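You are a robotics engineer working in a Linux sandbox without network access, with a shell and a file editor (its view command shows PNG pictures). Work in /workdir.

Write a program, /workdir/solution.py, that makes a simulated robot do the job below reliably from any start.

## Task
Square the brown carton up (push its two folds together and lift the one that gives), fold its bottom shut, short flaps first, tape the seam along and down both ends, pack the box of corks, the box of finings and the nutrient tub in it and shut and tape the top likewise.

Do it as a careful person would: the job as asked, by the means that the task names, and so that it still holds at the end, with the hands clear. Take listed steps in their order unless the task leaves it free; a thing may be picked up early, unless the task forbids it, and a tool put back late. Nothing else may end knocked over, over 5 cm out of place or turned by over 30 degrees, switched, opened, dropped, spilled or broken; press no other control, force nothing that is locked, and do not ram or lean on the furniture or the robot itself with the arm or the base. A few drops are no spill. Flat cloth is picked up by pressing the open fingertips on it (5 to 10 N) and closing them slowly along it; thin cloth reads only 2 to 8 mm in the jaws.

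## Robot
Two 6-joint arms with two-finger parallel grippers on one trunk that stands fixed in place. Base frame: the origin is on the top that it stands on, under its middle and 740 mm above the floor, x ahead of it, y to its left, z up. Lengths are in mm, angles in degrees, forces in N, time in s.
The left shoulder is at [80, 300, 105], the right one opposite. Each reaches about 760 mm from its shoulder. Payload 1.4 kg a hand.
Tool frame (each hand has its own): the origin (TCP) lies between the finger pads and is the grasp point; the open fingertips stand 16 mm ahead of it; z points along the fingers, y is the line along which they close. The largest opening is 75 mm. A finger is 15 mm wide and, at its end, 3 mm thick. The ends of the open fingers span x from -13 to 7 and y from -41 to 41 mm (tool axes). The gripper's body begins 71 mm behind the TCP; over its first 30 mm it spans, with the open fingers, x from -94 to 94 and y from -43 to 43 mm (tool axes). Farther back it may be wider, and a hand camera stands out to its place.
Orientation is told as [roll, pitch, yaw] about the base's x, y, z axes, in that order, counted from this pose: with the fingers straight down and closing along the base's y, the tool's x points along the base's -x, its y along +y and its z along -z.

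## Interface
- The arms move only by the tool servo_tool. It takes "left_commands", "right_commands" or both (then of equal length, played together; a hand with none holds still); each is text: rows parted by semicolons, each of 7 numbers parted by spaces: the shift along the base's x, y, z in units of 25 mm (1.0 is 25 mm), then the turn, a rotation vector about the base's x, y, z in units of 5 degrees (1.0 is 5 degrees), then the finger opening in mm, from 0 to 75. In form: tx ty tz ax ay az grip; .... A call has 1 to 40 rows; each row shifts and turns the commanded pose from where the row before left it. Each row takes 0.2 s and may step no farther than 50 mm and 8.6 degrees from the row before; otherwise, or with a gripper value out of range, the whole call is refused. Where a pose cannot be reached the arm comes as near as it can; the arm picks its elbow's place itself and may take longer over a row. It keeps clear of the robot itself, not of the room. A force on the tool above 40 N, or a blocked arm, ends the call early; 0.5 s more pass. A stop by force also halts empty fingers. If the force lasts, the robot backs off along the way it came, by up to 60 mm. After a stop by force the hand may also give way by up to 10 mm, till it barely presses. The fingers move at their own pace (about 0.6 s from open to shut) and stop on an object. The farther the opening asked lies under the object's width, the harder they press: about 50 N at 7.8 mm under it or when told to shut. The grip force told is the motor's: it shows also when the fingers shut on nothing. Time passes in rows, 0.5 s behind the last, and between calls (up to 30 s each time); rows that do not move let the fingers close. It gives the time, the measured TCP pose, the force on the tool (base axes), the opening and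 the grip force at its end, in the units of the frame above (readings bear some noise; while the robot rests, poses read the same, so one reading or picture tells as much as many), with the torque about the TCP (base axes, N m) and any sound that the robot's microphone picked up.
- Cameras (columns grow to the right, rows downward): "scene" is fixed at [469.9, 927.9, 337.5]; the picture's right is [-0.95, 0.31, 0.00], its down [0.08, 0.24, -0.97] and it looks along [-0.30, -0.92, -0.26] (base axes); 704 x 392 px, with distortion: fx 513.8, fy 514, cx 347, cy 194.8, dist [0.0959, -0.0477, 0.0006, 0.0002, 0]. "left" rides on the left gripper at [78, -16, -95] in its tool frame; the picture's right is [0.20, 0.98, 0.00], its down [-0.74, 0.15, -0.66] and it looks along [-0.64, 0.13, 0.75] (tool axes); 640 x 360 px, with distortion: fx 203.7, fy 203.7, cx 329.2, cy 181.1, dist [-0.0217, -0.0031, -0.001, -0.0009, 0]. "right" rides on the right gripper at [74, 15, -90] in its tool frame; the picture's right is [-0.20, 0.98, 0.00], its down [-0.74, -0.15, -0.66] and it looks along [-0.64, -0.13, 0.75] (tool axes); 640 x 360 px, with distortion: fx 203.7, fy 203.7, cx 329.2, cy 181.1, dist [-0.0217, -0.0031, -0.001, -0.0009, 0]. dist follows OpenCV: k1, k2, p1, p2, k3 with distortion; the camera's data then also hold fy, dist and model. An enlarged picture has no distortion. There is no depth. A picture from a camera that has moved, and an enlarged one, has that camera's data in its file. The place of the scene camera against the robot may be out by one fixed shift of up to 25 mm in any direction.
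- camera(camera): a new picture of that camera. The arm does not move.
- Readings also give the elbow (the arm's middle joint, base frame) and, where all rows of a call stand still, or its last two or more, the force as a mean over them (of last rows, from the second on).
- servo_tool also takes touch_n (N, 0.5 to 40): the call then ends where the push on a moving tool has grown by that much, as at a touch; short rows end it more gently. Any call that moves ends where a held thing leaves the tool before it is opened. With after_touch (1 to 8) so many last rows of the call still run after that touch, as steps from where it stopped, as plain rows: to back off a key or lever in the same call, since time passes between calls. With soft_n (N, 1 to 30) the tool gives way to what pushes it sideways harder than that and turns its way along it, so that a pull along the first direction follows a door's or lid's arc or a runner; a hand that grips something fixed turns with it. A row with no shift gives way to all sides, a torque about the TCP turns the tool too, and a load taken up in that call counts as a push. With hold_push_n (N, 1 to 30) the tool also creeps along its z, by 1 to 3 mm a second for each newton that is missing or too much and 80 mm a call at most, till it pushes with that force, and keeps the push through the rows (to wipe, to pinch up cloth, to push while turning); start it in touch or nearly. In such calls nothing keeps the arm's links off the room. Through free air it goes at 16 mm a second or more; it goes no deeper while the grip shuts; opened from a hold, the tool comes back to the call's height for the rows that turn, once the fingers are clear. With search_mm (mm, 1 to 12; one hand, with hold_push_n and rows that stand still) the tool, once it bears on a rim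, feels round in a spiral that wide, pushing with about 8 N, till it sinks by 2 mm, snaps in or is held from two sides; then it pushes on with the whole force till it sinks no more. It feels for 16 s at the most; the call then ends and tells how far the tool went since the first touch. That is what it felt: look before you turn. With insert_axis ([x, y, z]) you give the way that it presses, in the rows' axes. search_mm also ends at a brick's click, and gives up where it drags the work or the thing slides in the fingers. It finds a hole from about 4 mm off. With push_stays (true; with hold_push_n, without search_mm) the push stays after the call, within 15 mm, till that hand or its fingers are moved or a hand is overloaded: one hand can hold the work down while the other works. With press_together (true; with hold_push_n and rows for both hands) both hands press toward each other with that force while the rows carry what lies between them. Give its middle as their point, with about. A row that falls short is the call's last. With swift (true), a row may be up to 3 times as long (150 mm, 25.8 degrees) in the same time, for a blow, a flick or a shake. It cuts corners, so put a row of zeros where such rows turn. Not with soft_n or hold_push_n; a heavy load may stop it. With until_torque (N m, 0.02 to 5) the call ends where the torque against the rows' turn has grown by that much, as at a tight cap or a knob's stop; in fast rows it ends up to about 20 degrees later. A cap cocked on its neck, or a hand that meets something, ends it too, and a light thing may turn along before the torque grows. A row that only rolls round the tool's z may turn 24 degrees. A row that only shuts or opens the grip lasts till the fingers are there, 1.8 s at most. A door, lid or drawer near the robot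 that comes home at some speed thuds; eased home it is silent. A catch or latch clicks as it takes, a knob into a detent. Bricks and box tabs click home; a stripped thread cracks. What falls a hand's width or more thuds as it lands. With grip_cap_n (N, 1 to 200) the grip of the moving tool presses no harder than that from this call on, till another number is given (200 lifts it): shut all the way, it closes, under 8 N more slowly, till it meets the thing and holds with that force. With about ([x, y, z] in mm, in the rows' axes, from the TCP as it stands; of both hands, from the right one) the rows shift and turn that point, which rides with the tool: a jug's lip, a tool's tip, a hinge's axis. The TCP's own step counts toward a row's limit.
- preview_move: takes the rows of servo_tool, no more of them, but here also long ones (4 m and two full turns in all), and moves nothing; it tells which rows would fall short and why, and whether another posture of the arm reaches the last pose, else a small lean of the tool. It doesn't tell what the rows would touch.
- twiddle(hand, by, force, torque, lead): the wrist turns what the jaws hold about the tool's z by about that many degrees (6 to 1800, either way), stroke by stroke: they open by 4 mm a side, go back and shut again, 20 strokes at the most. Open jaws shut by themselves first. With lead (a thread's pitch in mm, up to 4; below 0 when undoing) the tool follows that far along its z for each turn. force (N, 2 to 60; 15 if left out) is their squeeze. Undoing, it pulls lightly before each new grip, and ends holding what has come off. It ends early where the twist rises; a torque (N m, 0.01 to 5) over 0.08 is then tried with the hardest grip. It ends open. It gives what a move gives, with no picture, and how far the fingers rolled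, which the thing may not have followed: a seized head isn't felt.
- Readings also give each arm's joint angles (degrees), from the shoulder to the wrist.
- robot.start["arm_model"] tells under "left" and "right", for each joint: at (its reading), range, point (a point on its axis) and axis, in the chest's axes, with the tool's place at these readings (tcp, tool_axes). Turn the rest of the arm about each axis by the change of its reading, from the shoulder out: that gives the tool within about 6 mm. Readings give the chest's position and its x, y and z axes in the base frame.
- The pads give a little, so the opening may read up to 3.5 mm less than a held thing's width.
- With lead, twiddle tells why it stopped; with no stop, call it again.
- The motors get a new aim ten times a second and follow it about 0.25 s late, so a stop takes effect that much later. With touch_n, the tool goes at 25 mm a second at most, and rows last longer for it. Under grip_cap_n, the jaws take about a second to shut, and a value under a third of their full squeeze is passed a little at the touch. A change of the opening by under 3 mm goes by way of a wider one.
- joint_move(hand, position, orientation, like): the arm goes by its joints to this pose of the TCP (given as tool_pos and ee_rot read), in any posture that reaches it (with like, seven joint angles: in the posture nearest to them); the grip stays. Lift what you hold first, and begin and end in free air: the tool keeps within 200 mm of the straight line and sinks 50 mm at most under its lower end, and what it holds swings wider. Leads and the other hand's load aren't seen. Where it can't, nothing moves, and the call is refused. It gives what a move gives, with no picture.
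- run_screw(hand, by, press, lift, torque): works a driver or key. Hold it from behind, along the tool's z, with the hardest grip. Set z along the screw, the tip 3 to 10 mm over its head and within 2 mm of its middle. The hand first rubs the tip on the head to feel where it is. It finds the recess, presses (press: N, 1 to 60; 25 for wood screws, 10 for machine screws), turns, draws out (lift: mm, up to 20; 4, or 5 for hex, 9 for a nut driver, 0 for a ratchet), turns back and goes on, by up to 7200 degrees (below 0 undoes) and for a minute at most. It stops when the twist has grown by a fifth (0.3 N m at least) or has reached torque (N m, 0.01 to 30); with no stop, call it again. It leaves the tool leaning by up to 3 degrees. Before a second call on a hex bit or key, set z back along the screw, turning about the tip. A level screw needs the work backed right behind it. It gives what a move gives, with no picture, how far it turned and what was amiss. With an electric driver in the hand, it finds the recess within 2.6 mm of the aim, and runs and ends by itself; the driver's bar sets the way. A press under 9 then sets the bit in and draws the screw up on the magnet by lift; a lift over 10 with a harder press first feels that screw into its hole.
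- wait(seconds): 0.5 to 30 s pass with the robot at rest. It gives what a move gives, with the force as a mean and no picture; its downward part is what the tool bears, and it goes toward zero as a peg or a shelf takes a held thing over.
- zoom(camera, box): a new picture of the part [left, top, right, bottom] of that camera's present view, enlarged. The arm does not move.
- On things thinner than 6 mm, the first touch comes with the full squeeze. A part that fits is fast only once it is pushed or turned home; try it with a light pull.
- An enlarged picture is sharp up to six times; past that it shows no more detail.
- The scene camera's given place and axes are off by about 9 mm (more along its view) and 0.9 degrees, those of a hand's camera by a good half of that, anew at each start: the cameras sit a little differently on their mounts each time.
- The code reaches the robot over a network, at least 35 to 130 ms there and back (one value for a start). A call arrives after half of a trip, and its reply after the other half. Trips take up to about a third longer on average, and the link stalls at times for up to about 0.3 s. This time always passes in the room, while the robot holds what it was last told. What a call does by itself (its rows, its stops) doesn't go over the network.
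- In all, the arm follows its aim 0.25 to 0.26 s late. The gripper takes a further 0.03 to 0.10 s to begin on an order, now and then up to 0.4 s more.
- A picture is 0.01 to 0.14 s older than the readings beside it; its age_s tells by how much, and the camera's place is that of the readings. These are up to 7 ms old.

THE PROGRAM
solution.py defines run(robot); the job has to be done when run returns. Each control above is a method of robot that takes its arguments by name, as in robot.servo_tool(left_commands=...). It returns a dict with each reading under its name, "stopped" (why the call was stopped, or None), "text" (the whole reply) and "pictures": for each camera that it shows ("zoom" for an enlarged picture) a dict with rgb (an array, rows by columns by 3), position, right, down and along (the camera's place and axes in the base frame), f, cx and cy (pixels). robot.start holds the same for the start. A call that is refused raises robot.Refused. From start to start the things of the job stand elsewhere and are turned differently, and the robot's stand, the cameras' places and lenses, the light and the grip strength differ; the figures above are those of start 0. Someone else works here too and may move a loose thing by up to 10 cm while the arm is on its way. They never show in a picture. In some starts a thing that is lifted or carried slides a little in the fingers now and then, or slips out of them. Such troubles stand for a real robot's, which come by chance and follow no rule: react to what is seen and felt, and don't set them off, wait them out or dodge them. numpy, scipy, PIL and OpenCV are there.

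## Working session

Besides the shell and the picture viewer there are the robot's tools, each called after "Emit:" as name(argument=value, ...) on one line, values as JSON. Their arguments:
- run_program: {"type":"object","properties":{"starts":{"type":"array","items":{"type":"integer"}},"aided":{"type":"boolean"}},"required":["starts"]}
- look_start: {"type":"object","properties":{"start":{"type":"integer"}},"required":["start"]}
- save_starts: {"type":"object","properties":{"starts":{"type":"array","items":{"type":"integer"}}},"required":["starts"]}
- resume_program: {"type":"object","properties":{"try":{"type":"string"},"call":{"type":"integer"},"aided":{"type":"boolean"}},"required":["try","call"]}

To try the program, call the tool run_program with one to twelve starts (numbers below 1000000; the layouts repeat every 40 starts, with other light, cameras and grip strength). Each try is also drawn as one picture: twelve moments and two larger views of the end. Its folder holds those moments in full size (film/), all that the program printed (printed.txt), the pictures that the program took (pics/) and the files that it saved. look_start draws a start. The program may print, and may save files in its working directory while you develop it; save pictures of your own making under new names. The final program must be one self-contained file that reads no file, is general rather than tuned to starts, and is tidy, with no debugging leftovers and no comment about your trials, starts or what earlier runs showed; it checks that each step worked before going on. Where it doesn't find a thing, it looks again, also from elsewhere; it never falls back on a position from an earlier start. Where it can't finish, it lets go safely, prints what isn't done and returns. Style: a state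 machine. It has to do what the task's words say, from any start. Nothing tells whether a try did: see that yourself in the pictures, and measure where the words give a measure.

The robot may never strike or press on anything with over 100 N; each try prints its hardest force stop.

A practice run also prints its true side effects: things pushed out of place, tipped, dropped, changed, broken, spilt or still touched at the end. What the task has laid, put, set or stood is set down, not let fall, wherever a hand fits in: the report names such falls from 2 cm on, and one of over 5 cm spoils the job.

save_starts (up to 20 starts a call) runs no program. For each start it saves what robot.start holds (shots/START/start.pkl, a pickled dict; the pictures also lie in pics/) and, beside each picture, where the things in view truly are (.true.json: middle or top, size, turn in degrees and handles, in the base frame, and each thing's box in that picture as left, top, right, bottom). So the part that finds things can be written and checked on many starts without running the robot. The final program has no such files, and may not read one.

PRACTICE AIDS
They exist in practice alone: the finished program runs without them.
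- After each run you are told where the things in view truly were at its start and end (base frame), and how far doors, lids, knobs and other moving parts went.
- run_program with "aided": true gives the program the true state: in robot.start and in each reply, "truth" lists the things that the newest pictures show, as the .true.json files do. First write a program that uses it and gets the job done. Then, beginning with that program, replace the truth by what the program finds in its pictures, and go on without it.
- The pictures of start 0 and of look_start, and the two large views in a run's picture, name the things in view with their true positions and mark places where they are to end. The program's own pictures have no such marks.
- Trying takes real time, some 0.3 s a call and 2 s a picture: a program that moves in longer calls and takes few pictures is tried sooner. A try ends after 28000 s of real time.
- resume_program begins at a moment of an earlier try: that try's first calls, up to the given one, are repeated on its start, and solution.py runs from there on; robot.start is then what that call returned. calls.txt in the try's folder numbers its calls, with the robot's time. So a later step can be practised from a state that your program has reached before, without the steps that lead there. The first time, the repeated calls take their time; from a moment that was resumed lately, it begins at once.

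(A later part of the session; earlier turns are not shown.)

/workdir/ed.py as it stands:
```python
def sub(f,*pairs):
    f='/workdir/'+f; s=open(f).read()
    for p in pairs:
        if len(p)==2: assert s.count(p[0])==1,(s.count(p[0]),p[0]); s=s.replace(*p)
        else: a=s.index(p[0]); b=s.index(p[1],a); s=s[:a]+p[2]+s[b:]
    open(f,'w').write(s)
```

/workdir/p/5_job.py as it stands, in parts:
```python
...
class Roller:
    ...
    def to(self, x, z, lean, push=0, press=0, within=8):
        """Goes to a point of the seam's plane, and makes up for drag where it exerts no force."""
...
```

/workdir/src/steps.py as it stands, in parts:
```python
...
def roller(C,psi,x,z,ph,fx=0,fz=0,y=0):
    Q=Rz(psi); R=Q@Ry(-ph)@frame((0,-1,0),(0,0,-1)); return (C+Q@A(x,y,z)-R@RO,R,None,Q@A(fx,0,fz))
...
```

```bash
cd /workdir && sed -n 330,640p p/5_job.py
```

```text
        body.go_both([hands(1, height, extra=rests) for height in (0, 15, 70)], step=14)
        self.note_lying(Frame(Frame(end, start.yaw + turn)(0, -WIDTH / 2, 0), start.yaw + turn), 0)
        return self.check_lying

    def square_up(self):
        """Pushes the folds together, lifts the one that gives, and bends it past square."""
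        body, carton = self.body, self.carton
        stop = tool(min(carton.yaw + 90, 102), 31, 90)

        def pusher(y, z, pitch, force=0):
            return tip(carton(0, y, z), tool(carton.yaw - 90, pitch), 60, carton.along(0, -force, 0))

        def hands(angle, force, pitch=58):
            return (pusher(121 + WIDTH * cos(angle) + 2 * sin(angle), 142 * sin(angle) - 4, pitch, force),
                    tip(carton(0, -116, 0), stop, 0, carton.along(0, .9 * force, -3)))

        body.move(self.right, tip(carton(0, -130, 50), stop, 0))
        body.move(self.left, pusher(280, 50, 60))
        body.go(pusher(280, 3, 60), tip(carton(0, -125, -1), stop), step=15, hold=1)
        for angle, force in ((2, 3), (2.5, 10), (3, 17), (4.5, 23), (7, 25), (12, 24), (18, 18), (28, 11),
                             (45, 6)):
            body.go(*hands(angle, force), step=6)
        body.go_both([hands(65, 3, 50), hands(90, 3, 45), hands(115, 3, 45), hands(133, 3, 45)], step=10)
        body.wait(5)
        body.go(left=[hands(angle, 0, 45)[0] for angle in (115, 100, 85, 70)],
                right=[tip(carton(0, -116, 0), stop)] * 3 + [tip(carton(0, -145, 40), stop)], step=15)
        self.note_lying(carton, 87)
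        return self.check_lying

    def stand_up(self):
        """Takes the tube by its upper bottom flap and stands it on its top flaps."""
        body, arm, carton = self.body, self.left, self.carton
        p = carton(112, 32 + WIDTH * cos(self.opening), WIDTH * sin(self.opening) + 6)
        for slant in range(55, 71, 5):
            R = tool(carton.yaw + 180 + slant, 0, -90)
            if abs(arm.inverse(p, R)[4]) < 72:
                break
        body.move(self.right, RESTS['right'])
        body.move(arm, Goal(p + carton.along(42, 10, 0), R, 44))
        body.go(left=Goal(p, R), step=12, hold=1)
        body.go(left=Goal(grip=0))
        end, way = CROSSWISE(-32, -77, 62), []
        for share in np.linspace(0, 1, 10):
            place, tilt = p + (end - p) * share, 90 * share
            place[2] = BOARD_TOP + 8 + 239 * sin(tilt) + (p[2] - BOARD_TOP) * cos(tilt)
            yaw = carton.yaw + (CROSSWISE.yaw + 90 - carton.yaw) * share
            way.append(Goal(place, rot_z(yaw) @ rot_y(-tilt) @ carton.R.T @ R))
        arm.mass = .09
        body.go(left=way, step=15, turn_step=5)
        arm.let_go()
        body.go(left=Goal(end), step=5)
        body.go(left=Goal(grip=44))
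        body.go(left=Goal(CROSSWISE(-60, -77, 108), tool(CROSSWISE.yaw, 18)))
        self.note_erect(CROSSWISE)
        return self.check_bottom

    # ---- Shutting the bottom ----

    def check_bottom(self):
        carton, self.flaps = self.sight.erect(self.inspect(self.carton(0, 0, -30)), self.carton)
        self.note_erect(carton)
        if min(self.flaps['near'], self.flaps['far']) < 83:
            return self.fold_bottom_shorts
        return self.fold_bottom_longs if carton.near(LENGTHWISE, 20, 7) else self.turn_lengthwise

    def fold_bottom_shorts(self):
        """Bends both short flaps so far in that they spring back to level."""
        body, carton = self.body, self.carton

        def hands(x, z, pitch):
            return (tip(carton(-x, 0, z), tool(carton.yaw + 10, pitch), 0),
                    tip(carton(x, 0, z), tool(carton.yaw + 155, pitch), 0))

        for arm, goal in zip(body.arms, hands(140, 62, 40)):
            body.move(arm, goal)
        body.go_both([hands(*point) for point in (
            (118, 60, 40), (100, 56, 42), (80, 45, 45), (65, 20, 48), (62, -5, 50), (66, -28, 55),
            (82, -48, 62), (100, -50, 66))], step=10)
        body.wait(8)
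        body.go_both([hands(66, -20, 55), hands(90, 50, 42), hands(150, 70, 35)], step=15)
        return self.check_bottom

    def turn_lengthwise(self):
        """Turns the standing carton by a long flap."""
        body, start, end = self.body, self.carton, LENGTHWISE
        body.move(self.right, RESTS['right'])
        body.move(self.left, Goal(start(-50, 77, 110), tool(start.yaw, 22), 50))
        body.go(left=Goal(start(-20, 77, 60), tool(start.yaw, 30)), step=12, hold=1)
        body.go(left=Goal(grip=0))
        frames = [start.toward(end, share) for share in np.linspace(0, 1, 9)]
        body.go(left=[Goal(frame(-20, 77, 62), tool(frame.yaw, 30)) for frame in frames],
                step=12, turn_step=4, hold=1)
        body.go(left=Goal(grip=40))
        body.go(left=Goal(end(-40, 77, 105), tool(end.yaw, 18)))
        self.note_erect(end)
        return self.check_bottom

    def on_long_flap(self, arm, x, angle, force=None, gap=0, radius=64):
        """The goal that has a hand push the long flap on its side when that is folded by an angle."""
        carton = self.carton
        force = min(1 + .3 * angle, 4 + .04 * angle) if force is None else force
        y, z = WIDTH / 2 - radius * sin(angle) + 4 * cos(angle) + gap, radius * cos(angle) + 8 * sin(angle)
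        push = -force * carton.along(0, arm.side * cos(angle), sin(angle))
        if arm is self.left:
            return tip(carton(x, y + 3, z), tool(carton.yaw - 58, 21), 0, push)
        return tip(carton(x, -y - 26, z), tool(carton.yaw + 45, 33), 60, push)

    def straddle(self, left_x):
        """The open right hand takes over both long flaps, and the left hand leaves."""
        body, carton = self.body, self.carton
        self.right.contact = PAD
        R = tool(carton.yaw + 62, 35)
        body.go(right=[tip(carton(60, -45, 18), self.right.R), tip(carton(64, 0, 22), R, 75, -2 * UP),
                       tip(carton(64, 0, 8), R, 75, -4 * UP), tip(carton(64, 0, 8), R, 75, -13 * UP)],
                step=8, hold=1)
        body.go(left=[Goal(), tip(carton(left_x, 45, 25), self.left.R), tip(carton(left_x, 130, 50), self.left.R)],
                step=12)
        self.note_erect(carton, 10)

    def fold_bottom_longs(self):
        body, left, right = self.body, self.left, self.right
        right.contact = vec(0, 31, 12)

        def hands(angle, force=None, gap=0):
            return (self.on_long_flap(left, 30, angle, force, gap),
                    self.on_long_flap(right, 55, angle, force, gap))

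        for arm, goal in zip(body.arms, hands(0, 0, 25)):
            body.move(arm, goal)
        body.go_both([hands(angle) for angle in FOLDING] + [hands(90, 9)], step=4, hold=1)
        body.wait(3)
        body.go(left=tip(self.carton(15, 45, 8), left.R, 0, -9 * UP), step=8, hold=1)
        self.straddle(12)
        return self.tape

    # ---- Taping ----

    def tape(self):
        body = self.body
        carton, self.flaps = self.sight.erect(self.inspect(self.carton(0, 0, -40), [self.left]),
                                              self.carton, shut=True)
        self.note_erect(carton, 10)
        top = Frame(carton(0, 0, 3), carton.yaw)
        self.fetch_gun()
        body.go(right=Goal(force=-17 * UP))
        roller = Roller(body, top)
        body.move(self.left, roller.goal(vec(-150, 0, 40), 20))
        body.go(left=roller.goal(vec(-142, 0, -55), 20), step=12)
        roller.to(-140, -64, 20, within=4)
        body.picture(self.left)
        roller.to(-128, -64, 20)
        roller.to(-123, -64, 20, push=3)
        for z in (-64, -52, -40, -28, -16):
            roller.to(-122, z, 20, push=5.5)
        top = roller.top = Frame(top(roller.to(-122, -12, 20, push=2)[0] + 123, 0, 0), top.yaw)
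        roller.to(-123, -2, 20, push=1.5)
        roller.to(-122, 11, 20, within=4)
        roller.to(-113, 15, 20, within=5)
        roller.to(-104, 15, 20, within=4)
        roller.to(-103, 9, 20, press=3)
        roller.to(-100, 9, 20, press=7)
        roller.to(-88, 9, 20, press=8)
        roller.to(-76, 9, 20, press=8)
        roller.trim = roller.trim * (0, 1, 1)
        roller.to(-72, 9, 16, press=4, within=14)
        self.step_aside(top)
        for x in range(-58, 100, 25):
            roller.to(x, 9, 20 + .2 * max(x, 0), press=8, within=12)
        roller.to(103, 9, 46, press=7, within=4)
        roller.to(108, 10, 50, press=2)
        roller.to(122, 11, 56, within=5)
        roller.to(131, 1, 56, within=5)
        roller.to(129, -12, 56, within=4)
        roller.to(123, -12, 56, push=-3)
        for z in (-13, -27, -41, -54, -66):
            roller.to(122, z, 56, push=-5.5)
        last = 56
        for lean in (46, 38, 30, 22):
            if 'snap' not in body.heard:
                roller.to(122, -66, lean, push=-5.5)
                last = lean
        roller.to(126, -66, last, within=20)
        body.go(left=[roller.goal(vec(153, 0, -55), last), roller.goal(vec(156, 20, 38), 22)], step=12)
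        R = self.right.R
        body.go(right=[Goal(), tip(top(30, -58, 25), R), tip(top(10, -150, 40), R)], step=12)
        self.lay_gun(self.gun_home if self.packed and self.gun_home else self.gun)
        return self.check_tape

    def step_aside(self, top):
        """The right hand leaves the seam to the roller and holds the carton down by its edge."""
        lifted, beside = tool(top.yaw + 62, 28), tool(top.yaw + 80, 28)
        self.body.go(right=[tip(top(64, 0, 3), lifted), tip(top(70, -10, 25), lifted)], step=8, hold=2)
        self.body.go(right=[tip(top(50, -55, 25), beside, 60), tip(top(30, -58, 2), beside),
                            tip(top(30, -58, 0), beside, 60, -14 * UP)], step=10, hold=2)

    def check_tape(self):
        views = self.inspect(self.carton(0, 0, -30))
        carton, self.flaps = self.sight.erect(views, self.carton, shut=True)
        self.note_erect(carton, 5)
        return self.finish if self.packed else self.turn_over

    # ---- Turning over and packing ----

    def turn_over(self):
        """Lifts the carton between the hands; the right one rolls it over, the left is the pivot."""
        body = self.body
        start = Frame(self.carton(0, 0, -55), self.carton.yaw)
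        aloft, end = Frame((335, 40, 205), -8), Frame((*PACKING.origin[:2], 70), PACKING.yaw)

        def hands(frame, roll, force=7, gap=0, rise=0, heading=0, pitch=0):
            slope = 30 + pitch / 5
            return (tip(frame(0, 79 + gap + 7 * sin(slope), rise), tool(-75, slope), 0,
                        frame.along(0, -force, 0)),
                    tip(frame(0, -79 - gap - 26 * sin(pitch), rise), tool(frame.yaw + 90 + heading, pitch, roll),
                        50, frame.along(0, force, 0)))

        askew = dict(heading=-17, pitch=6)
        for arm, goal in zip(body.arms, hands(start, -90, 0, 25, **askew)):
            body.move(arm, goal)
        body.go_both([hands(start, -90, 0, **askew), hands(start, -90, **askew)], step=8, hold=1)
        body.go_both([hands(start, -90, rise=20, **askew), hands(aloft, -90)], step=10, turn_step=4, hold=1)
        body.go_both([hands(aloft, roll) for roll in range(-60, 91, 30)], hold=1)
        body.go_both([hands(Frame(end(5, 0, 50), 2), 90, pitch=20), hands(end, 90, pitch=26)], step=10, hold=1)
        body.go_both([hands(end, 90, 0, pitch=26), hands(end, 90, 0, 30, 20, -10, 26)], step=10)
        self.note_erect(PACKING)
        return self.check_upright

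    def check_upright(self):
        views = self.inspect(self.carton.origin)
        carton, self.flaps = self.sight.erect(views, self.carton)
        self.note_erect(carton)
        return self.pack if len(self.packed) < len(ITEMS) else self.fold_top

    def pack(self):
        body, arm, carton = self.body, self.right, self.carton
        tub_stands = abs(self.items[TUB].R[2, 2]) > .7
        name = next(name for name in ((TUB, CORKS, FININGS) if tub_stands else (FININGS, CORKS, TUB))
                    if name not in self.packed)
        body.move(self.left, RESTS['left'])
        held = self.pick(name, packing=True)
        berth = ('left' if name == CORKS else 'end' if 'end' not in self.packed.values()
                 else 'middle' if arm.width < 42 else 'right')
        depth, forward = held.points()[:, 2].max(), held.points()[:, 0].max() if name != TUB else 25
        way = [arm.leaning(carton(-35, 0, FLAP + 35 + depth - held.centre[2]), tool(carton.yaw, 90), held.centre)]
        for x, y, z, tilt in BERTHS[berth]:
            lowest = FLOOR + 3 + depth * cos(tilt) + arm.width / 2 * abs(sin(tilt))
            place = carton(max(x, forward - 103), y, max(z, lowest) - UPRIGHT_RIM)
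            way.append(arm.leaning(place, carton.R @ rot_x(tilt) @ tool(0, 90)))
        body.move(arm, way[0])
        body.go(right=way[1:], step=15, turn_step=4, hold=1)
        body.go(right=Goal(grip=min(75, arm.width + (20 if berth == 'left' else 13))))
        arm.let_go()
        body.go(right=way[-2::-1], step=20, turn_step=5)
        body.picture(arm)
        self.packed[name] = berth
        return self.pack if len(self.packed) < len(ITEMS) else self.check_upright

    # ---- Shutting the top ----

    def fold_top(self):
        """The far short flap is bent right over; the near one is held till a long flap covers it."""
        body, left, right, carton = self.body, self.left, self.right, self.carton

        def hook(angle, force, gap=0, radius=55):
            out = vec(cos(angle), 0, sin(angle))
            place = vec(LENGTH / 2 - radius * sin(angle), 10, radius * cos(angle)) + (10 + gap) * out
            return left.leaning(carton(*place), tool(carton.yaw - 12, 68), FINGERTIP, 0,
                                -force * carton.along(*out))

        def push(angle, force, gap=0):
            out = vec(-cos(angle), 0, sin(angle))
            place = vec(42 * sin(angle) - LENGTH / 2, -22, 42 * cos(angle)) + (8 + gap) * out
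            return tip(carton(*place), tool(carton.yaw + 25, 30), 0, -force * carton.along(*out))

        body.move(right, push(0, 0, 20))
        body.move(left, hook(0, 0, 12, 100))
        body.go(left=hook(0, 0, 22), step=12)
        for angle in (0, 10, 20, 35, 50, 65, 80, 95, 110):
            force = min(1 + .2 * angle, 4)
            body.go(hook(angle, force), push(angle, 1.2 * force), step=8, hold=1)
        right.contact = vec(7, 0, -20)
        body.go(right=Goal(force=-15 * UP))
        body.go(left=[hook(angle, 4) for angle in (125, 140, 153)], step=5, hold=1)
        body.wait(6)
        body.go(left=[hook(125, 2), hook(95, 0), hook(90, 0, 30), hook(90, 0, 90)], step=15)
        body.picture(left)
        return self.fold_top_longs

    def fold_top_longs(self):
        body, left, right, carton = self.body, self.left, self.right, self.carton
        body.move(left, self.on_long_flap(left, -25, 0, 0, 25))
        body.go(left=[self.on_long_flap(left, -25, angle, radius=64 - .15 * angle) for angle in FOLDING]
                + [self.on_long_flap(left, -25, 90, 10, radius=50)], step=4, hold=1)
        body.wait(1.5)
        body.go(right=[Goal(), tip(carton(-80, -22, 25), right.R), tip(carton(-135, -40, 40), right.R)], step=12)
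        right.contact = vec(0, 31, 12)
        body.move(right, self.on_long_flap(right, -3, 0, 0, 25))
        pushes = [self.on_long_flap(right, -3, angle) for angle in FOLDING] + [self.on_long_flap(right, -3, 90, 9)]
        body.go([Goal(force=goal.force * (-1, -1, 0) - 8 * UP) for goal in pushes], pushes, step=4, hold=1)
        body.wait(5)
        self.straddle(-25)
        return self.tape

    def finish(self):
        for arm in self.body.arms:
            self.body.move(arm, RESTS[arm.name])


def run(robot):
    Job(robot).run()
```

```bash
cd /workdir && cat dev/dev.py build.py lib.py
```

```text
# ======================= DEV ONLY =======================
import pickle, time, traceback, copy, sys, io
np.set_printoptions(precision=1, suppress=True, linewidth=200)
class D: key=ZERO; n=0; T={}; t=0; views=[]; states={}; track=[]; scene=None; state=''; job=None; looks=[]
def log(*a):
    with open('log.txt','a') as f: print(*a,file=f)
I=lambda v: ' '.join('%d'%round(x) for x in v)
_CL=('Job','Body','Arm','Frame','Sight','View','Roller'); _NT=('Box','Goal','Grasp')
class _P(pickle.Pickler):
    def persistent_id(s,o):
        if isinstance(o,type) and o.__name__ in _CL+_NT: return o.__name__
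        if D.job and o is D.job.body.robot: return 'robot'
class _U(pickle.Unpickler):
    def persistent_load(s,k): return None if k=='robot' else globals()[k]
def dumps(o): f=io.BytesIO(); _P(f).dump(o); return f.getvalue()
def loads(b): return _U(io.BytesIO(b)).load()
def truths(r): return {t['name'].replace('brown carton ',''):t for t in r.get('truth') or []}
def key(r): return vec(*(r['left_tool_pos'] if 'left_tool_pos' in r else list(r['pictures'].values())[0]['position']))
_call=Body.call
def call(s,control,**k):
    D.n+=1; r=_call(s,control,**k); D.key=key(r); D.last=truths(r); D.T.update(D.last); D.t=r.get('time',D.t); D.r=r if 'left_tool_pos' in r else D.r
    for l in r['text'].split('\n'):
        if not l.startswith(('time','left_','right_','chest','taken','stops so far','left joints allow','right joints allow','heard')) and 'times; it has' not in l and l.strip(): log('   >>',l[:250])
    return r
Body.call=call
def angles(T):
    o=[]
    for n,t in sorted(T.items()):
        if n=='back wall' or n=='right wall' and 'left wall' in T: continue
        if 'now' in t and abs(t['now'])>1.5: o.append(''.join(w[0] for w in n.split()[:2])+'=%d'%t['now'])
    try:
        p,R,a,c=truth_pose(T); o.append('C(%s) y%d'%(I(c if abs(R[2,0])>.5 else p),wrap(bearing(R[:,1]),180) if abs(R[2,0])>.5 else bearing(R[:,0])))
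    except Exception: pass
    return ' '.join(o)
_play=Body.play
def play(s,paths,hold=0,**k):
    f=sys._getframe(1)
    while f.f_code.co_name in ('go','go_both','go_one','move','face','look','to'): f=f.f_back
    tag='%s:%d'%(f.f_code.co_name,f.f_lineno)
    n=max(map(len,paths.values()))
    (X,r1),(Z,r2)=[a.balls(np.array([paths[a][min(i,len(paths[a])-1)][0] for i in range(n)]) if a in paths else a.q) for a in s.arms]
    d=(norm(X[:,:,None]-Z[:,None],axis=-1)-r1[:,None]-r2).min(); w=' NEAR!%d'%d if d<5 else ''
    for a,path in paths.items():
        Q=np.array([x[0] for x in path]); M=np.minimum(Q-JOINT_MIN,JOINT_MAX-Q)
        if M.min()<2: w+=' IK!%s j%d %d'%(a.name[0],M.min(0).argmin()+1,M.min())
        B,r=a.balls(Q); z=(B[...,2]-r)[:,r>15].min()
        if z<4 and not a.held: w+=' LOW!%s%d'%(a.name[0],z)
        for name,box in list(s.obstacles.items())+list(enumerate(FURNITURE))[2:]:
            g=(box.distance(B)-r).min()
            if name!='carton' and g<3 and f.f_code.co_name not in ('pick','fetch_gun'): w+=' HIT!%s %s %d'%(a.name[0],name,g)
    try: _play(s,paths,hold,**k)
    finally:
        o=[]
        for a in s.arms:
            if a in paths:
                p,R=a.pose(); x=p+R@a.contact
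                o.append('%s(%s) e(%s) r(%s) w%.1f'%(a.name[0].upper(),I(x),I(x-a.p-a.R@a.contact),I(turn_of(R@a.R.T)),a.width)+(' F(%s)'%I(a.force) if norm(a.force) else ''))
            if a in paths: D.track.append((tag,a.name,a.q,a.measured,a.drift,a.force,a.mass,a.inverse(*a.aim),a.weight_torque(a.q),paths[a][-1][0]-paths[a][max(-2,-len(paths[a]))][0],hold))
        log(' ',D.n,tag,*o,'|',angles(D.last),s.heard[7:],w)
Body.play=play
_picture=Body.picture
def picture(s,arm):
    v=_picture(s,arm); v.truth=D.last; v.n=D.n; v.state=D.state; D.views.append(v); return v
Body.picture=picture
def shot(job):
    c=D.scene
    if not SHOTS or c is None or job.carton is None: return
    d=job.body.obstacles['carton'].centre-c['position']; z=d@c['along']; u=c['cx']+c['f']*d@c['right']/z; v=c['cy']+c['f']*d@c['down']/z; w=min(350,c['f']*350/z); h=w*392/704
    u=np.clip(u,w,704-w); v=np.clip(v,h,392-h)
    r=job.body.call('zoom',camera='scene',box=[int(u-w),int(v-h),int(u+w),int(v+h)])
    if 'zoom' in r['pictures']:
        im=np.ascontiguousarray(np.array(r['pictures']['zoom']['rgb'],np.uint8)[...,::-1]); cv2.putText(im,'%d %s'%(D.n,D.state),(5,25),0,.9,(0,255,255),2); cv2.imwrite('z%04d.jpg'%D.n,im)
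def flush():
    V=[]
    for v in D.views:
        w=View.__new__(View); w.__dict__={k:x for k,x in v.__dict__.items() if k!='clear' and not k.startswith('_')}; w.rgb=cv2.imencode('.png',v.rgb)[1]; V.append(w)
    open('data.pkl','wb').write(dumps(dict(views=V,states=D.states,track=D.track,arms=D.job.body.arms,looks=D.looks)))
_enter=Job.enter
def enter(s,state):
    D.state=state.__name__
    if D.state.startswith('check') or D.state in ('tape','finish','fold_top_longs'): shot(s)
    D.states[D.n]=dumps((s,D.state,D.T,D.scene,{'key':D.key,**{k:v for k,v in D.r.items() if k not in ('pictures','truth','key')}})); log('==',D.n,D.state,'t=%d'%D.t,'real %d'%(time.time()-D.t0))
    if D.state==STOP or len(D.states)>MAXSTATES: return None
    return _enter(s,state)
Job.enter=enter
def truth_pose(T):
    a=T['left wall']['now'] if 'left wall' in T else T['right wall']['now'] if 'right wall' in T else 180-T['back wall']['now']
    d=vec(0,cos(a),sin(a)); n=vec(0,sin(a),-cos(a)); o=vec(0,0,2); M={'front':ZERO,'left':o+vec(0,-110,0)+75*d-2*n,'right':o+vec(0,110,0)+75*d+2*n,'back':2*o+150*d}; X=[]; Y=[]
    for k,t in T.items():
        w=k.split()
        if k=='brown carton': X.append(M['front']); Y.append(t['centre'])
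        elif k=='inside': X.append(vec(44.5,0,77)); Y.append(t['top'])
        elif w[-1]=='wall': X.append(M[w[0]]); Y.append(t['centre'])
        elif w[-1]=='flap': X.append(M[w[0]]+vec((47 if w[0] in('left','right') else 50.5)*(1 if w[1]=='bottom' else -1),0,0)); Y.append(t['pivot'])
    X=vec(*X); Y=vec(*Y); assert np.linalg.svd(X-X.mean(0))[1][1]>10
    R=Rotation.align_vectors(Y-Y.mean(0),X-X.mean(0))[0].as_matrix(); p=Y.mean(0)-R@X.mean(0)
    return p,R,a,p+R@(o+75*d)
def merged(views):
    T={}
    for v in views: T.update(v.truth)
    return T
class Truth:
    def board(s,views): t=merged(views)['packing board']; return Box(vec(*t['centre']),vec(*t['size']),rot_z(t['yaw']))
    def item(s,name,views,guess=None):
        t=merged(views).get(name) or D.T[name]; R=rot_z(t['yaw'])
        if t['tilt']>60: R=R@rot_x(90)
        return Box(vec(*t['centre']),ITEMS[name],R)
    def gun(s,views,guess=None): t=merged(views).get('red tape gun') or D.T['red tape gun']; return Frame(t['centre'],t['yaw'])
    def lying(s,views,guess=None,opening=0): p,R,a,c=truth_pose(merged(views)); return Frame((*p[:2],12),bearing(R[:,0])),a
    def erect(s,views,guess,shut=False):
        T=merged(views); p,R,a,c=truth_pose(T); F=Frame((*c[:2],guess.origin[2]),guess.yaw+wrap(bearing(R[:,1])-guess.yaw,180)); fl={}
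        for k,t in T.items():
            if k.endswith('flap') and t['pivot'][2]>c[2]:
                x,y,_=F.local(vec(*t['pivot'])); fl[('far' if x>0 else 'near') if abs(x)>abs(y) else 'left' if y>0 else 'right']=t['now']
        log('   erect',I(F.origin),'%.1f'%F.yaw,'z%d a%d'%(c[2],a),fl); return F,fl
for _k in TRUTH: setattr(Sight,_k,getattr(Truth,_k))
def run(robot):
    D.t0=time.time(); D.r=robot.start; D.last=truths(robot.start); D.T.update(D.last)
    if RESUME:
        def gap(r):
            x=loads(r[1]); k=x[4].get('key',x[3]['position']); return norm(vec(*k)-key(robot.start))
        n,blob,other=min(RESUME,key=gap)
        job,name,T,D.scene,D.r=loads(blob); D.n=n; D.T.update(T); job.body.robot=robot; D.job=job; D.key=key(robot.start)
        for k,v in Job(type('R',(),{'start':D.r})).__dict__.items(): job.__dict__.setdefault(k,v)
        first=getattr(job,other or name)
    else:
        D.job=job=Job(robot); D.scene={k:v for k,v in robot.start['pictures']['scene'].items() if k!='rgb'}; first=job.survey
    try:
        state=first
        while state: state=job.enter(state)
    except Exception as e:
        log('TROUBLE!',traceback.format_exc()[-900:] if not isinstance(e,Trouble) else e); print('FAILED in',D.state,e); D.state+='!'; shot(job)
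    flush()
#!/usr/bin/env python3
"""build.py [final] [truth=a,b|all] [resume=RUN:CALL[:state]] [stop=state] [shots=0] [extra=file]"""
import sys,glob,pickle,io
o=dict(a.split('=') if '=' in a else (a,1) for a in sys.argv[1:])
src=''.join(open(f).read() for f in sorted(glob.glob('/workdir/p/*.py')))
if 'final' not in o:
    tr=o.get('truth',''); tr=['board','item','gun','lying','erect'] if tr=='all' else [x for x in tr.split(',') if x]
    dev=open('/workdir/dev/dev.py').read(); res=None
    if 'resume' in o:
        G=dict(TRUTH=[]); exec(src+dev,G); res=[]
        for r in o['resume'].split(','):
            r=r.split(':'); res.append((int(r[1]),G['loads'](open('/workdir/runs/%s/data.pkl'%r[0],'rb').read())['states'][int(r[1])],r[2] if len(r)>2 else None))
    src+='\n\nTRUTH=%r; STOP=%r; SHOTS=%s; MAXSTATES=%s\nRESUME=%r\n'%(tr,o.get('stop'),o.get('shots',1),o.get('max',60),res)+dev+(open(o['extra']).read() if 'extra' in o else '')
open(o.get('out','/workdir/solution.py'),'w').write(src); compile(src,'solution.py','exec')
import pickle,time,glob,sys,os
exec(compile(''.join(open(f).read() for f in sorted(glob.glob('/workdir/p/*.py'))),'all','exec')); TRUTH=[]; exec(open('/workdir/dev/dev.py').read())
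class R0: start=pickle.load(open('/workdir/shots/11/start.pkl','rb'))
B=Body(R0)
def load(run):
    d=loads(open('/workdir/runs/%s/data.pkl'%run,'rb').read()); A={a.name:a for a in d['arms']}
    for v in d['views']: v.rgb=cv2.imdecode(v.rgb,1); v.place(A[v.hand])
    return d
def show(ims,cols=2,scale=1,out='/workdir/pics/a.png'):
    ims=[cv2.resize(np.clip(i if i.ndim==3 else np.dstack([i]*3),0,255).astype(np.uint8),None,fx=scale,fy=scale,interpolation=cv2.INTER_AREA if scale<1 else cv2.INTER_CUBIC) for i in ims]
    h=max(i.shape[0] for i in ims); w=max(i.shape[1] for i in ims); W=np.zeros((h*-(-len(ims)//cols),w*cols,3),np.uint8)
    for k,i in enumerate(ims): W[k//cols*h:,k%cols*w:][:i.shape[0],:i.shape[1]]=i
    cv2.imwrite(out,W[...,::-1])
```

```bash
cd /workdir && tail -n 16 runs/054*/log.txt; ls runs/053* runs/053*/film; cat ed.py dry.py; ls runs/051*; grep -n "def main" -A60 runs/051*/solution.py | cut -c1-220 | head -80
```

```text
  281 tape:1149 L(325 50 203) e(-30 -2 5) r(0 5 -2) w21.9 F(0 0 -8) | bb=89 fb=90 lb=90 lw=90 rb=90 C(338 47 138) y13 rip  NEAR!-3
  282 tape:1149 L(352 54 203) e(-29 -2 4) r(0 5 -2) w21.9 F(0 0 -8) | bb=89 fb=90 lb=90 lw=90 rb=90 C(338 47 138) y13 rip  NEAR!-2
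  283 tape:1149 L(380 60 202) e(-26 -1 4) r(0 5 -2) w21.9 F(0 0 -8) | bb=89 fb=90 lb=90 lw=90 rb=90 C(338 47 138) y13 rip, rip 
  284 tape:1149 L(403 64 201) e(-27 -1 3) r(0 6 -2) w21.9 F(0 0 -8) | bb=89 fb=90 lb=90 lw=90 rb=90 C(338 47 138) y13 rip 
  285 tape:1149 L(429 69 200) e(-26 0 2) r(0 6 -2) w21.9 F(0 0 -8) | bb=89 fb=90 lb=90 lw=90 rb=90 C(338 47 138) y13 rip 
  286 tape:1150 L(445 71 200) e(-21 1 2) r(0 5 -2) w21.9 F(0 0 -7) | bb=89 fb=90 lb=90 lw=90 rb=90 C(338 47 138) y13 rip 
  287 tape:1150 L(445 71 202) e(-18 1 3) r(0 4 -2) w21.9 F(0 0 -7) | bb=89 fb=90 lb=90 lw=90 rb=90 C(338 47 138) y13  
  288 tape:1150 L(445 70 202) e(-15 1 3) r(0 4 -1) w21.9 F(0 0 -7) | bb=89 fb=90 lb=90 lw=90 rb=90 C(338 47 138) y13  
  289 tape:1150 L(444 70 202) e(-13 1 3) r(0 3 -1) w21.9 F(0 0 -7) | bb=90 fb=90 lb=90 lw=90 rb=90 C(338 47 138) y13  
  290 tape:1151 L(463 74 193) e(3 3 -7) r(0 -1 0) w21.9 F(0 0 -2) | bb=90 fb=90 lb=90 lw=90 rb=90 C(338 47 138) y13  
  291 tape:1151 L(464 69 185) e(14 0 -14) r(1 -3 1) w21.9 F(0 0 -2) | bb=90 fb=90 lb=90 lw=90 rb=90 C(338 47 138) y13  
  292 tape:1151 L(463 69 183) e(24 -1 -17) r(1 -5 2) w21.9 F(0 0 -2) | bb=90 fb=90 lb=90 lw=90 rb=90 C(338 47 138) y13  
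  293 tape:1151 L(462 69 180) e(33 -2 -19) r(1 -7 3) w21.9 F(0 0 -2) | bb=90 fb=90 lb=90 lw=90 rb=90 C(338 47 138) y13  
  294 tape:1151 L(461 70 179) e(41 -3 -21) r(1 -9 4) w21.9 F(0 0 -2) | bb=90 fb=90 lb=90 lw=90 rb=90 C(338 47 138) y13 rip 
  295 tape:1151 L(460 75 177) e(41 0 -22) r(1 -8 4) w21.9 F(0 0 -2) | bb=90 fb=90 lb=90 lw=90 rb=90 C(337 47 138) y13  
TROUBLE! the roller of the tape gun is stuck
runs/053_start1:
calls.txt
data.pkl
film
film.png
log.txt
pics
printed.txt
solution.py
z0245.jpg
z0300.jpg

runs/053_start1/film:
00_0s.png
01_25s.png
02_50s.png
03_76s.png
04_99s.png
05_128s.png
06_163s.png
07_206s.png
08_267s.png
09_344s.png
10_436s.png
11_530s.png
def sub(f,*pairs):
    f='/workdir/'+f; s=open(f).read()
    for p in pairs:
        if len(p)==2: assert s.count(p[0])==1,(s.count(p[0]),p[0]); s=s.replace(*p)
        else: a=s.index(p[0]); b=s.index(p[1],a); s=s[:a]+p[2]+s[b:]
    open(f,'w').write(s)
# kinematic dry run of solution.py on a start: arms go exactly where told, things are where expected
import os,pickle,sys,json
sys.path.insert(0,'/workdir'); os.chdir('/workdir'); from tr import things
s=sys.argv[1]; T={k.replace('brown carton ',''):v for k,v in things(s).items()}
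src=open('/workdir/solution.py').read(); os.makedirs('/tmp/dry%s'%s,exist_ok=True); os.chdir('/tmp/dry%s'%s); open('log.txt','w'); exec(compile(src,'/workdir/solution.py','exec'))
st=pickle.load(open('/workdir/shots/%s/start.pkl'%s,'rb')); st.update(text='',stopped=None)
class Fake:
    Refused=KeyError; start=st
    def __getattr__(s,n): return lambda **k: st
def read(a,r,_read=Arm.read):
    if not hasattr(a,'q'): return _read(a,r)
    a.measured=a.q
    if a.grip>0: a.width=a.grip
    elif not a.held:
        a.width=2; j=D.job
        for n,b in j.items.items():
            if b.distance(a.p)<3: a.width=np.abs(a.R[:,1]@b.R)@b.size if n!=TUB else 50
        if norm(j.gun(*GUN_GRASP)-a.p)<9: a.width=22
Arm.read=read; calibrate=lambda *a: True; flush=lambda:0
class V: truth=T
T.setdefault('packing board',dict(centre=[335,-13,6],size=[860,330,12],yaw=89)); bc=T['packing board']['centre']
T.setdefault('red tape gun',dict(centre=[bc[0],bc[1]+313,41],yaw=-176))
for n in ITEMS: T.setdefault(n,dict(centre=[170,bc[1]-300,40],yaw=80,tilt=0))
rng=np.random.default_rng(int(s)); J=float(sys.argv[2]) if len(sys.argv)>2 else 0
jit=lambda F: Frame(F.origin+J*vec(*rng.uniform(-10,10,2),0),F.yaw+J*rng.uniform(-4,4))
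Sight.board=lambda s,v: Truth().board([V]); Sight.item=lambda s,n,v,g=None: g or Truth().item(n,[V]); Sight.gun=lambda s,v,g=None: g or Truth().gun([V])
Sight.lying=lambda s,v,g=None,o=0: (jit(g),o) if g else Truth().lying([V])
def erect(s,v,g,shut=False):
    k=90*any(loads(x)[1]=='fold_bottom_shorts' for x in D.states.values()); return jit(g),dict(near=k,far=k,left=90*shut,right=90*shut)
Sight.erect=erect
if os.path.exists('/workdir/dev/dryextra.py'): exec(open('/workdir/dev/dryextra.py').read())
run(Fake()); L=open('log.txt').read().split('\n')
print(s,'calls',D.n,D.state,'; '.join(l.split()[1]+l.split('|')[1].rstrip() if '|' in l else l for l in L if '!' in l)[:1500])
if 'Error' in L[-3]+L[-2]: print('\n'.join(L[-12:]))
calls.txt
film
film.png
log.txt
pics
printed.txt
solution.py
state.pkl
390:def main(b):
391-    C,psi=A(312.5,59.7,118),13; Q=Rz(psi); W=lambda *v: C+Q@A(*v); r=Roller(b,C,psi)
392-    r.to(-140,-58,-20,tol=3); r.to(-124,-58,-20); r.to(-119,-58,-20,3); r.to(-119,-58,-20,6)
393-    for z in (-48,-38,-28,-18): r.to(-119,z,-20,6)
394-    x=round(r.to(-119,-14,-20,2)[0]); r.to(x,-5,-20,1.5); r.to(x+1,8,-20,tol=4); r.to(x+10,12,-20,tol=5); r.to(-102,12,-20,tol=4); b.look(W(-100,0,0),250)
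395-    r.to(-100,6,-20,0,-3); r.to(-97,6,-20,0,-7); r.to(-85,6,-20,0,-8); r.to(-72,6,-20,0,-8); r.to(-68,6,-15,0,-4); b.look(W(-100,0,0),250)
396-    R0=tool(psi+62,28); R1=tool(psi+80,28); b.go(right=[tip(W(64,0,3),R0),tip(W(70,-10,25),R0)],step=8,hold=2); b.show('lift','right')
397-    b.go(right=[tip(W(50,-55,25),R1,None,60),tip(W(30,-58,2),R1),tip(W(30,-58,0),R1,A(0,0,-14))],step=10,hold=2); b.show('side','right')
398-    for x in range(-55,100,25): r.to(x,6,-20-max(x,0)*.2,0,-8,tol=12)
399-    b.look(C,450); r.to(105,5,-45,0,-7,tol=4); r.to(110,5,-48,0,-2); r.to(124,6,-50,tol=5); r.to(133,-4,-50,tol=5); r.to(131,-17,-50,tol=4); r.to(125,-17,-50,-3); r.to(123,-18,-50,-6)
400-    for z in (-32,-46,-60): r.to(123,z,-50,-6)
401-    b.look(C,450); r.to(123,-60,-38,-6); r.to(128,-60,-38,tol=20); r.to(160,-50,-38,tol=20); r.to(170,30,-30,tol=20); b.look(C,450)
```

View /workdir/runs/053_start1/z0300.jpg

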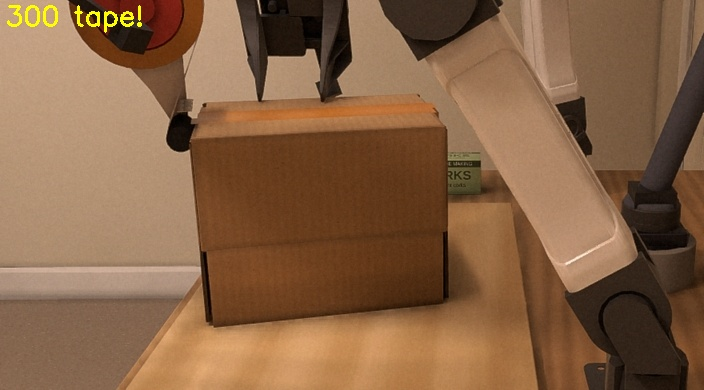

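```bash
cd /workdir && tail -n 32 runs/051*/log.txt | cut -c1-200
```

```text
(-55, 6, -20.0, 0, -8) [-60.   0.   6.] b [-5.  1. -3.] [-1.7, -1.0, 2.0] []
NEAR! 3 [5, 35, 21] [array([307.,  52., 306.]), array([355.,  -3., 125.])]
(-30, 6, -20.0, 0, -8) [-42.   2.   7.] b [ 2.  0. -3.] [-2.4, 0.3, 3.4] ['rip']
NEAR! 1 [1, 35, 21] [array([314.,  53., 306.]), array([355.,  -3., 125.])]
(-30, 6, -20.0, 0, -8) [-35.   0.   6.] b [ 5.  0. -3.] [-2.1, -1.6, 3.2] []
NEAR! 0 [5, 35, 18] [array([342.,  59., 306.]), array([355.,  -3., 125.])]
(-5, 6, -20.0, 0, -8) [-8.  0.  6.] b [ 7. -0. -3.] [-2.8, 0.0, 1.7] ['rip']
NEAR! 0 [0, 35, 18] [array([380.,  68., 304.]), array([355.,  -3., 125.])]
(20, 6, -24.0, 0, -8) [20. -1.  6.] b [ 8.  0. -3.] [-3.6, -0.1, 3.2] ['rip']
   >> heard: rip, rip
(45, 6, -29.0, 0, -8) [50.  0.  6.] b [ 5. -0. -3.] [-3.8, -0.8, 3.5] ['rip, rip']
(70, 6, -34.0, 0, -8) [69.  0.  5.] b [ 5. -0. -3.] [-3.6, -0.4, 3.5] ['rip']
(95, 6, -39.0, 0, -8) [91. -0.  5.] b [ 8. -0. -3.] [-5.0, -0.3, 3.4] ['rip']
== call 315  t=742 bb=90 bt=90 C(294 134 64) y13 t90 fb=90 ft=90 lt=90 lw=87 rb=89 rt=90
(105, 5, -45, 0, -7) [106.   1.   4.] b [ 7. -1. -3.] [-4.6, -0.9, 1.7] ['rip']
(110, 5, -48, 0, -2) [112.   1.   5.] b [ 7. -1. -3.] [-5.4, -0.4, -2.4] []
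(124, 6, -50, 0, 0) [129.   0.   2.] b [ 4. -2.  0.] [-5.9, 0.3, -5.4] []
(133, -4, -50, 0, 0) [136.  -0.  -5.] b [ 2. -1.  1.] [-6.1, 0.1, -4.7] []
(131, -17, -50, 0, 0) [133.   1. -14.] b [ 1. -2. -1.] [6.9, 0.3, -3.1] []
(125, -17, -50, -3, 0) [128.  -1. -16.] b [ 1. -1. -2.] [8.6, 0.6, -2.1] []
(123, -18, -50, -6, 0) [125.  -1. -17.] b [ 1. -1. -2.] [10.6, 0.5, -3.8] ['rip']
(123, -32, -50, -6, 0) [125.  -1. -33.] b [ 1. -0. -2.] [6.6, 1.5, -2.4] ['rip']
(123, -46, -50, -6, 0) [125.  -1. -47.] b [ 1. -0. -1.] [6.1, 2.0, -1.2] ['rip']
   >> heard: snap, rip
(123, -60, -50, -6, 0) [124.  -1. -60.] b [ 1.  0. -1.] [5.1, 0.8, -0.7] ['snap, rip']
== call 326  t=755 bb=90 bt=90 C(293 134 64) y13 t90 fb=90 ft=90 lt=90 lw=87 rb=89 rt=90
   >> heard: snap
(123, -60, -38, -6, 0) [126.   0. -60.] b [ 1.  0. -1.] [10.6, 2.1, -3.7] ['snap']
(128, -60, -38, 0, 0) [133.   1. -61.] b [-3. -0. -1.] [-5.3, 0.8, -4.8] []
(160, -50, -38, 0, 0) [165.  -0. -52.] b [-5. -0.  1.] [-5.3, 0.1, -5.0] []
(170, 30, -30, 0, 0) [170.  -0.  34.] b [-5.  0. -1.] [0.0, 0.6, -6.3] []
== call 331  t=765 bb=90 bt=90 C(292 134 64) y13 t90 fb=90 ft=90 lt=90 lw=87 rb=89 rt=90
```

```bash
cd /workdir && python3 - <<'E'
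from ed import sub
sub('p/5_job.py',("""        roller.to(103, 9, 46, press=7, within=4)
        roller.to(108, 10, 50, press=2)
        roller.to(122, 11, 56, within=5)
""","""        roller.to(100, 9, 46, press=7, within=6)
        roller.trim = roller.trim * (0, 1, 0)
        roller.to(106, 12, 52, within=25)
        roller.to(122, 11, 56, within=6)
"""))
E
./build.py truth=all resume=052_start1:244,052_start3:236,052_start34:264
```

```text
(no output)
```

Emit:
resume_program(try="052_start1", call=244, aided=true)

```text
start 1: the program ran to its end; ended at 551 s after 72 calls; force stops 0; side effects: parcel corks broken; parcel back bottom is still touched; parcel gun is still touched; picture: runs/055_start1/film.png
truly, at the start (base frame, mm): brown carton middle [297.0, 96.0, 14.0], turned 96.0 degrees; box of corks middle [273.0, -126.0, 37.0], turned 155.0 degrees; brown carton inside top [341.0, 101.0, 91.0], turned 96.0 degrees; box of finings middle [447.0, -68.0, 40.0], turned 170.0 degrees; nutrient tub middle [385.0, -186.0, 44.0], turned -158.0 degrees; brown carton back bottom flap middle [370.0, 254.0, 23.0], turned to 0.0 degrees (shut 90.0, open 0.0); brown carton right bottom flap middle [362.0, 289.0, 16.0], turned to -0.0 degrees (shut 90.0, open 0.0); brown carton right wall middle [278.0, 280.0, 16.0], turned to 2.0 degrees (shut 90.0, open 0.0); brown carton back wall middle [281.0, 245.0, 23.0], turned to 178.0 degrees (shut 90.0, open 0.0); packing board middle [303.0, 201.0, 6.0], turned 90.0 degrees; brown carton front bottom flap middle [385.0, 105.0, 14.0], turned to 0.0 degrees (shut 90.0, open 0.0); brown carton right top flap middle [193.0, 271.0, 16.0], turned to -0.0 degrees (shut 90.0, open 0.0); brown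 carton back top flap middle [193.0, 236.0, 23.0], turned to 0.0 degrees (shut 90.0, open 0.0); brown carton left bottom flap middle [385.0, 70.0, 20.0], turned to 0.0 degrees (shut 90.0, open 0.0); red tape gun middle [300.0, 514.0, 41.0], turned -175.0 degrees; brown carton left wall middle [301.0, 61.0, 20.0], turned to 2.0 degrees (shut 90.0, open 0.0)
truly, at the end (base frame, mm): brown carton middle [316.0, 121.0, 138.0], turned -167.0 degrees; box of corks middle [222.0, -322.0, 25.0], turned -180.0 degrees; brown carton inside top [333.0, 46.0, 183.0], turned -167.0 degrees; brown carton back bottom flap middle [344.0, 8.0, 189.0], turned to 90.3 degrees (shut 90.0, open 0.0); red tape gun middle [468.0, 82.0, 282.0], turned -143.0 degrees; brown carton back wall middle [352.0, -29.0, 138.0], turned to 89.4 degrees (shut 90.0, open 0.0); brown carton left bottom flap middle [406.0, 62.0, 185.0], turned to 90.0 degrees (shut 90.0, open 0.0); brown carton front bottom flap middle [325.0, 83.0, 189.0], turned to 90.2 degrees (shut 90.0, open 0.0); brown carton left wall middle [443.0, 71.0, 138.0], turned to 90.6 degrees (shut 90.0, open 0.0); brown carton back top flap middle [352.0, -29.0, 50.0], turned to 0.2 degrees (shut 90.0, open 0.0); brown carton right wall middle [225.0, 21.0, 138.0], turned to 90.6 degrees (shut 90.0, open 0.0); brown carton left top flap middle [443.0, 71.0, 54.0], turned to 0.0 degrees (shut 90.0, open 0.0); brown carton front top flap middle [316.0, 120.0, 50.0], turned to 0.7 degrees (shut 90.0, open 0.0); brown carton right top flap middle [225.0, 21.0, 54.0], turned to 0.0 degrees (shut 90.0, open 0.0); packing board middle [303.0, 201.0, 6.0], turned 90.0 degrees
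truly, parts that move: brown carton back bottom flap turns from 90 (shut) to 0 (open) degrees: 0 at the start, 0 to 90.3 on the way, 90.3 at the end; brown carton right bottom flap turns from 90 (shut) to 0 (open) degrees: -0 at the start, -0 to 90 on the way, 90 at the end; brown carton right wall turns from 90 (shut) to 0 (open) degrees: 2 at the start, 2 to 90.6 on the way, 90.6 at the end; brown carton back wall turns from 90 (shut) to 0 (open) degrees: 178 at the start, 89.4 to 178 on the way, 89.4 at the end; brown carton front bottom flap turns from 90 (shut) to 0 (open) degrees: 0 at the start, 0 to 90.3 on the way, 90.2 at the end; brown carton right top flap turns from 90 (shut) to 0 (open) degrees: -0 at the start, -0 to -0 on the way, 0 at the end; brown carton back top flap turns from 90 (shut) to 0 (open) degrees: 0 at the start, 0 to 0.2 on the way, 0.2 at the end; brown carton left bottom flap turns from 90 (shut) to 0 (open) degrees: 0 at the start, 0 to 90 on the way, 90 at the end
FAILED in tape the roller of the tape gun is stuck
```

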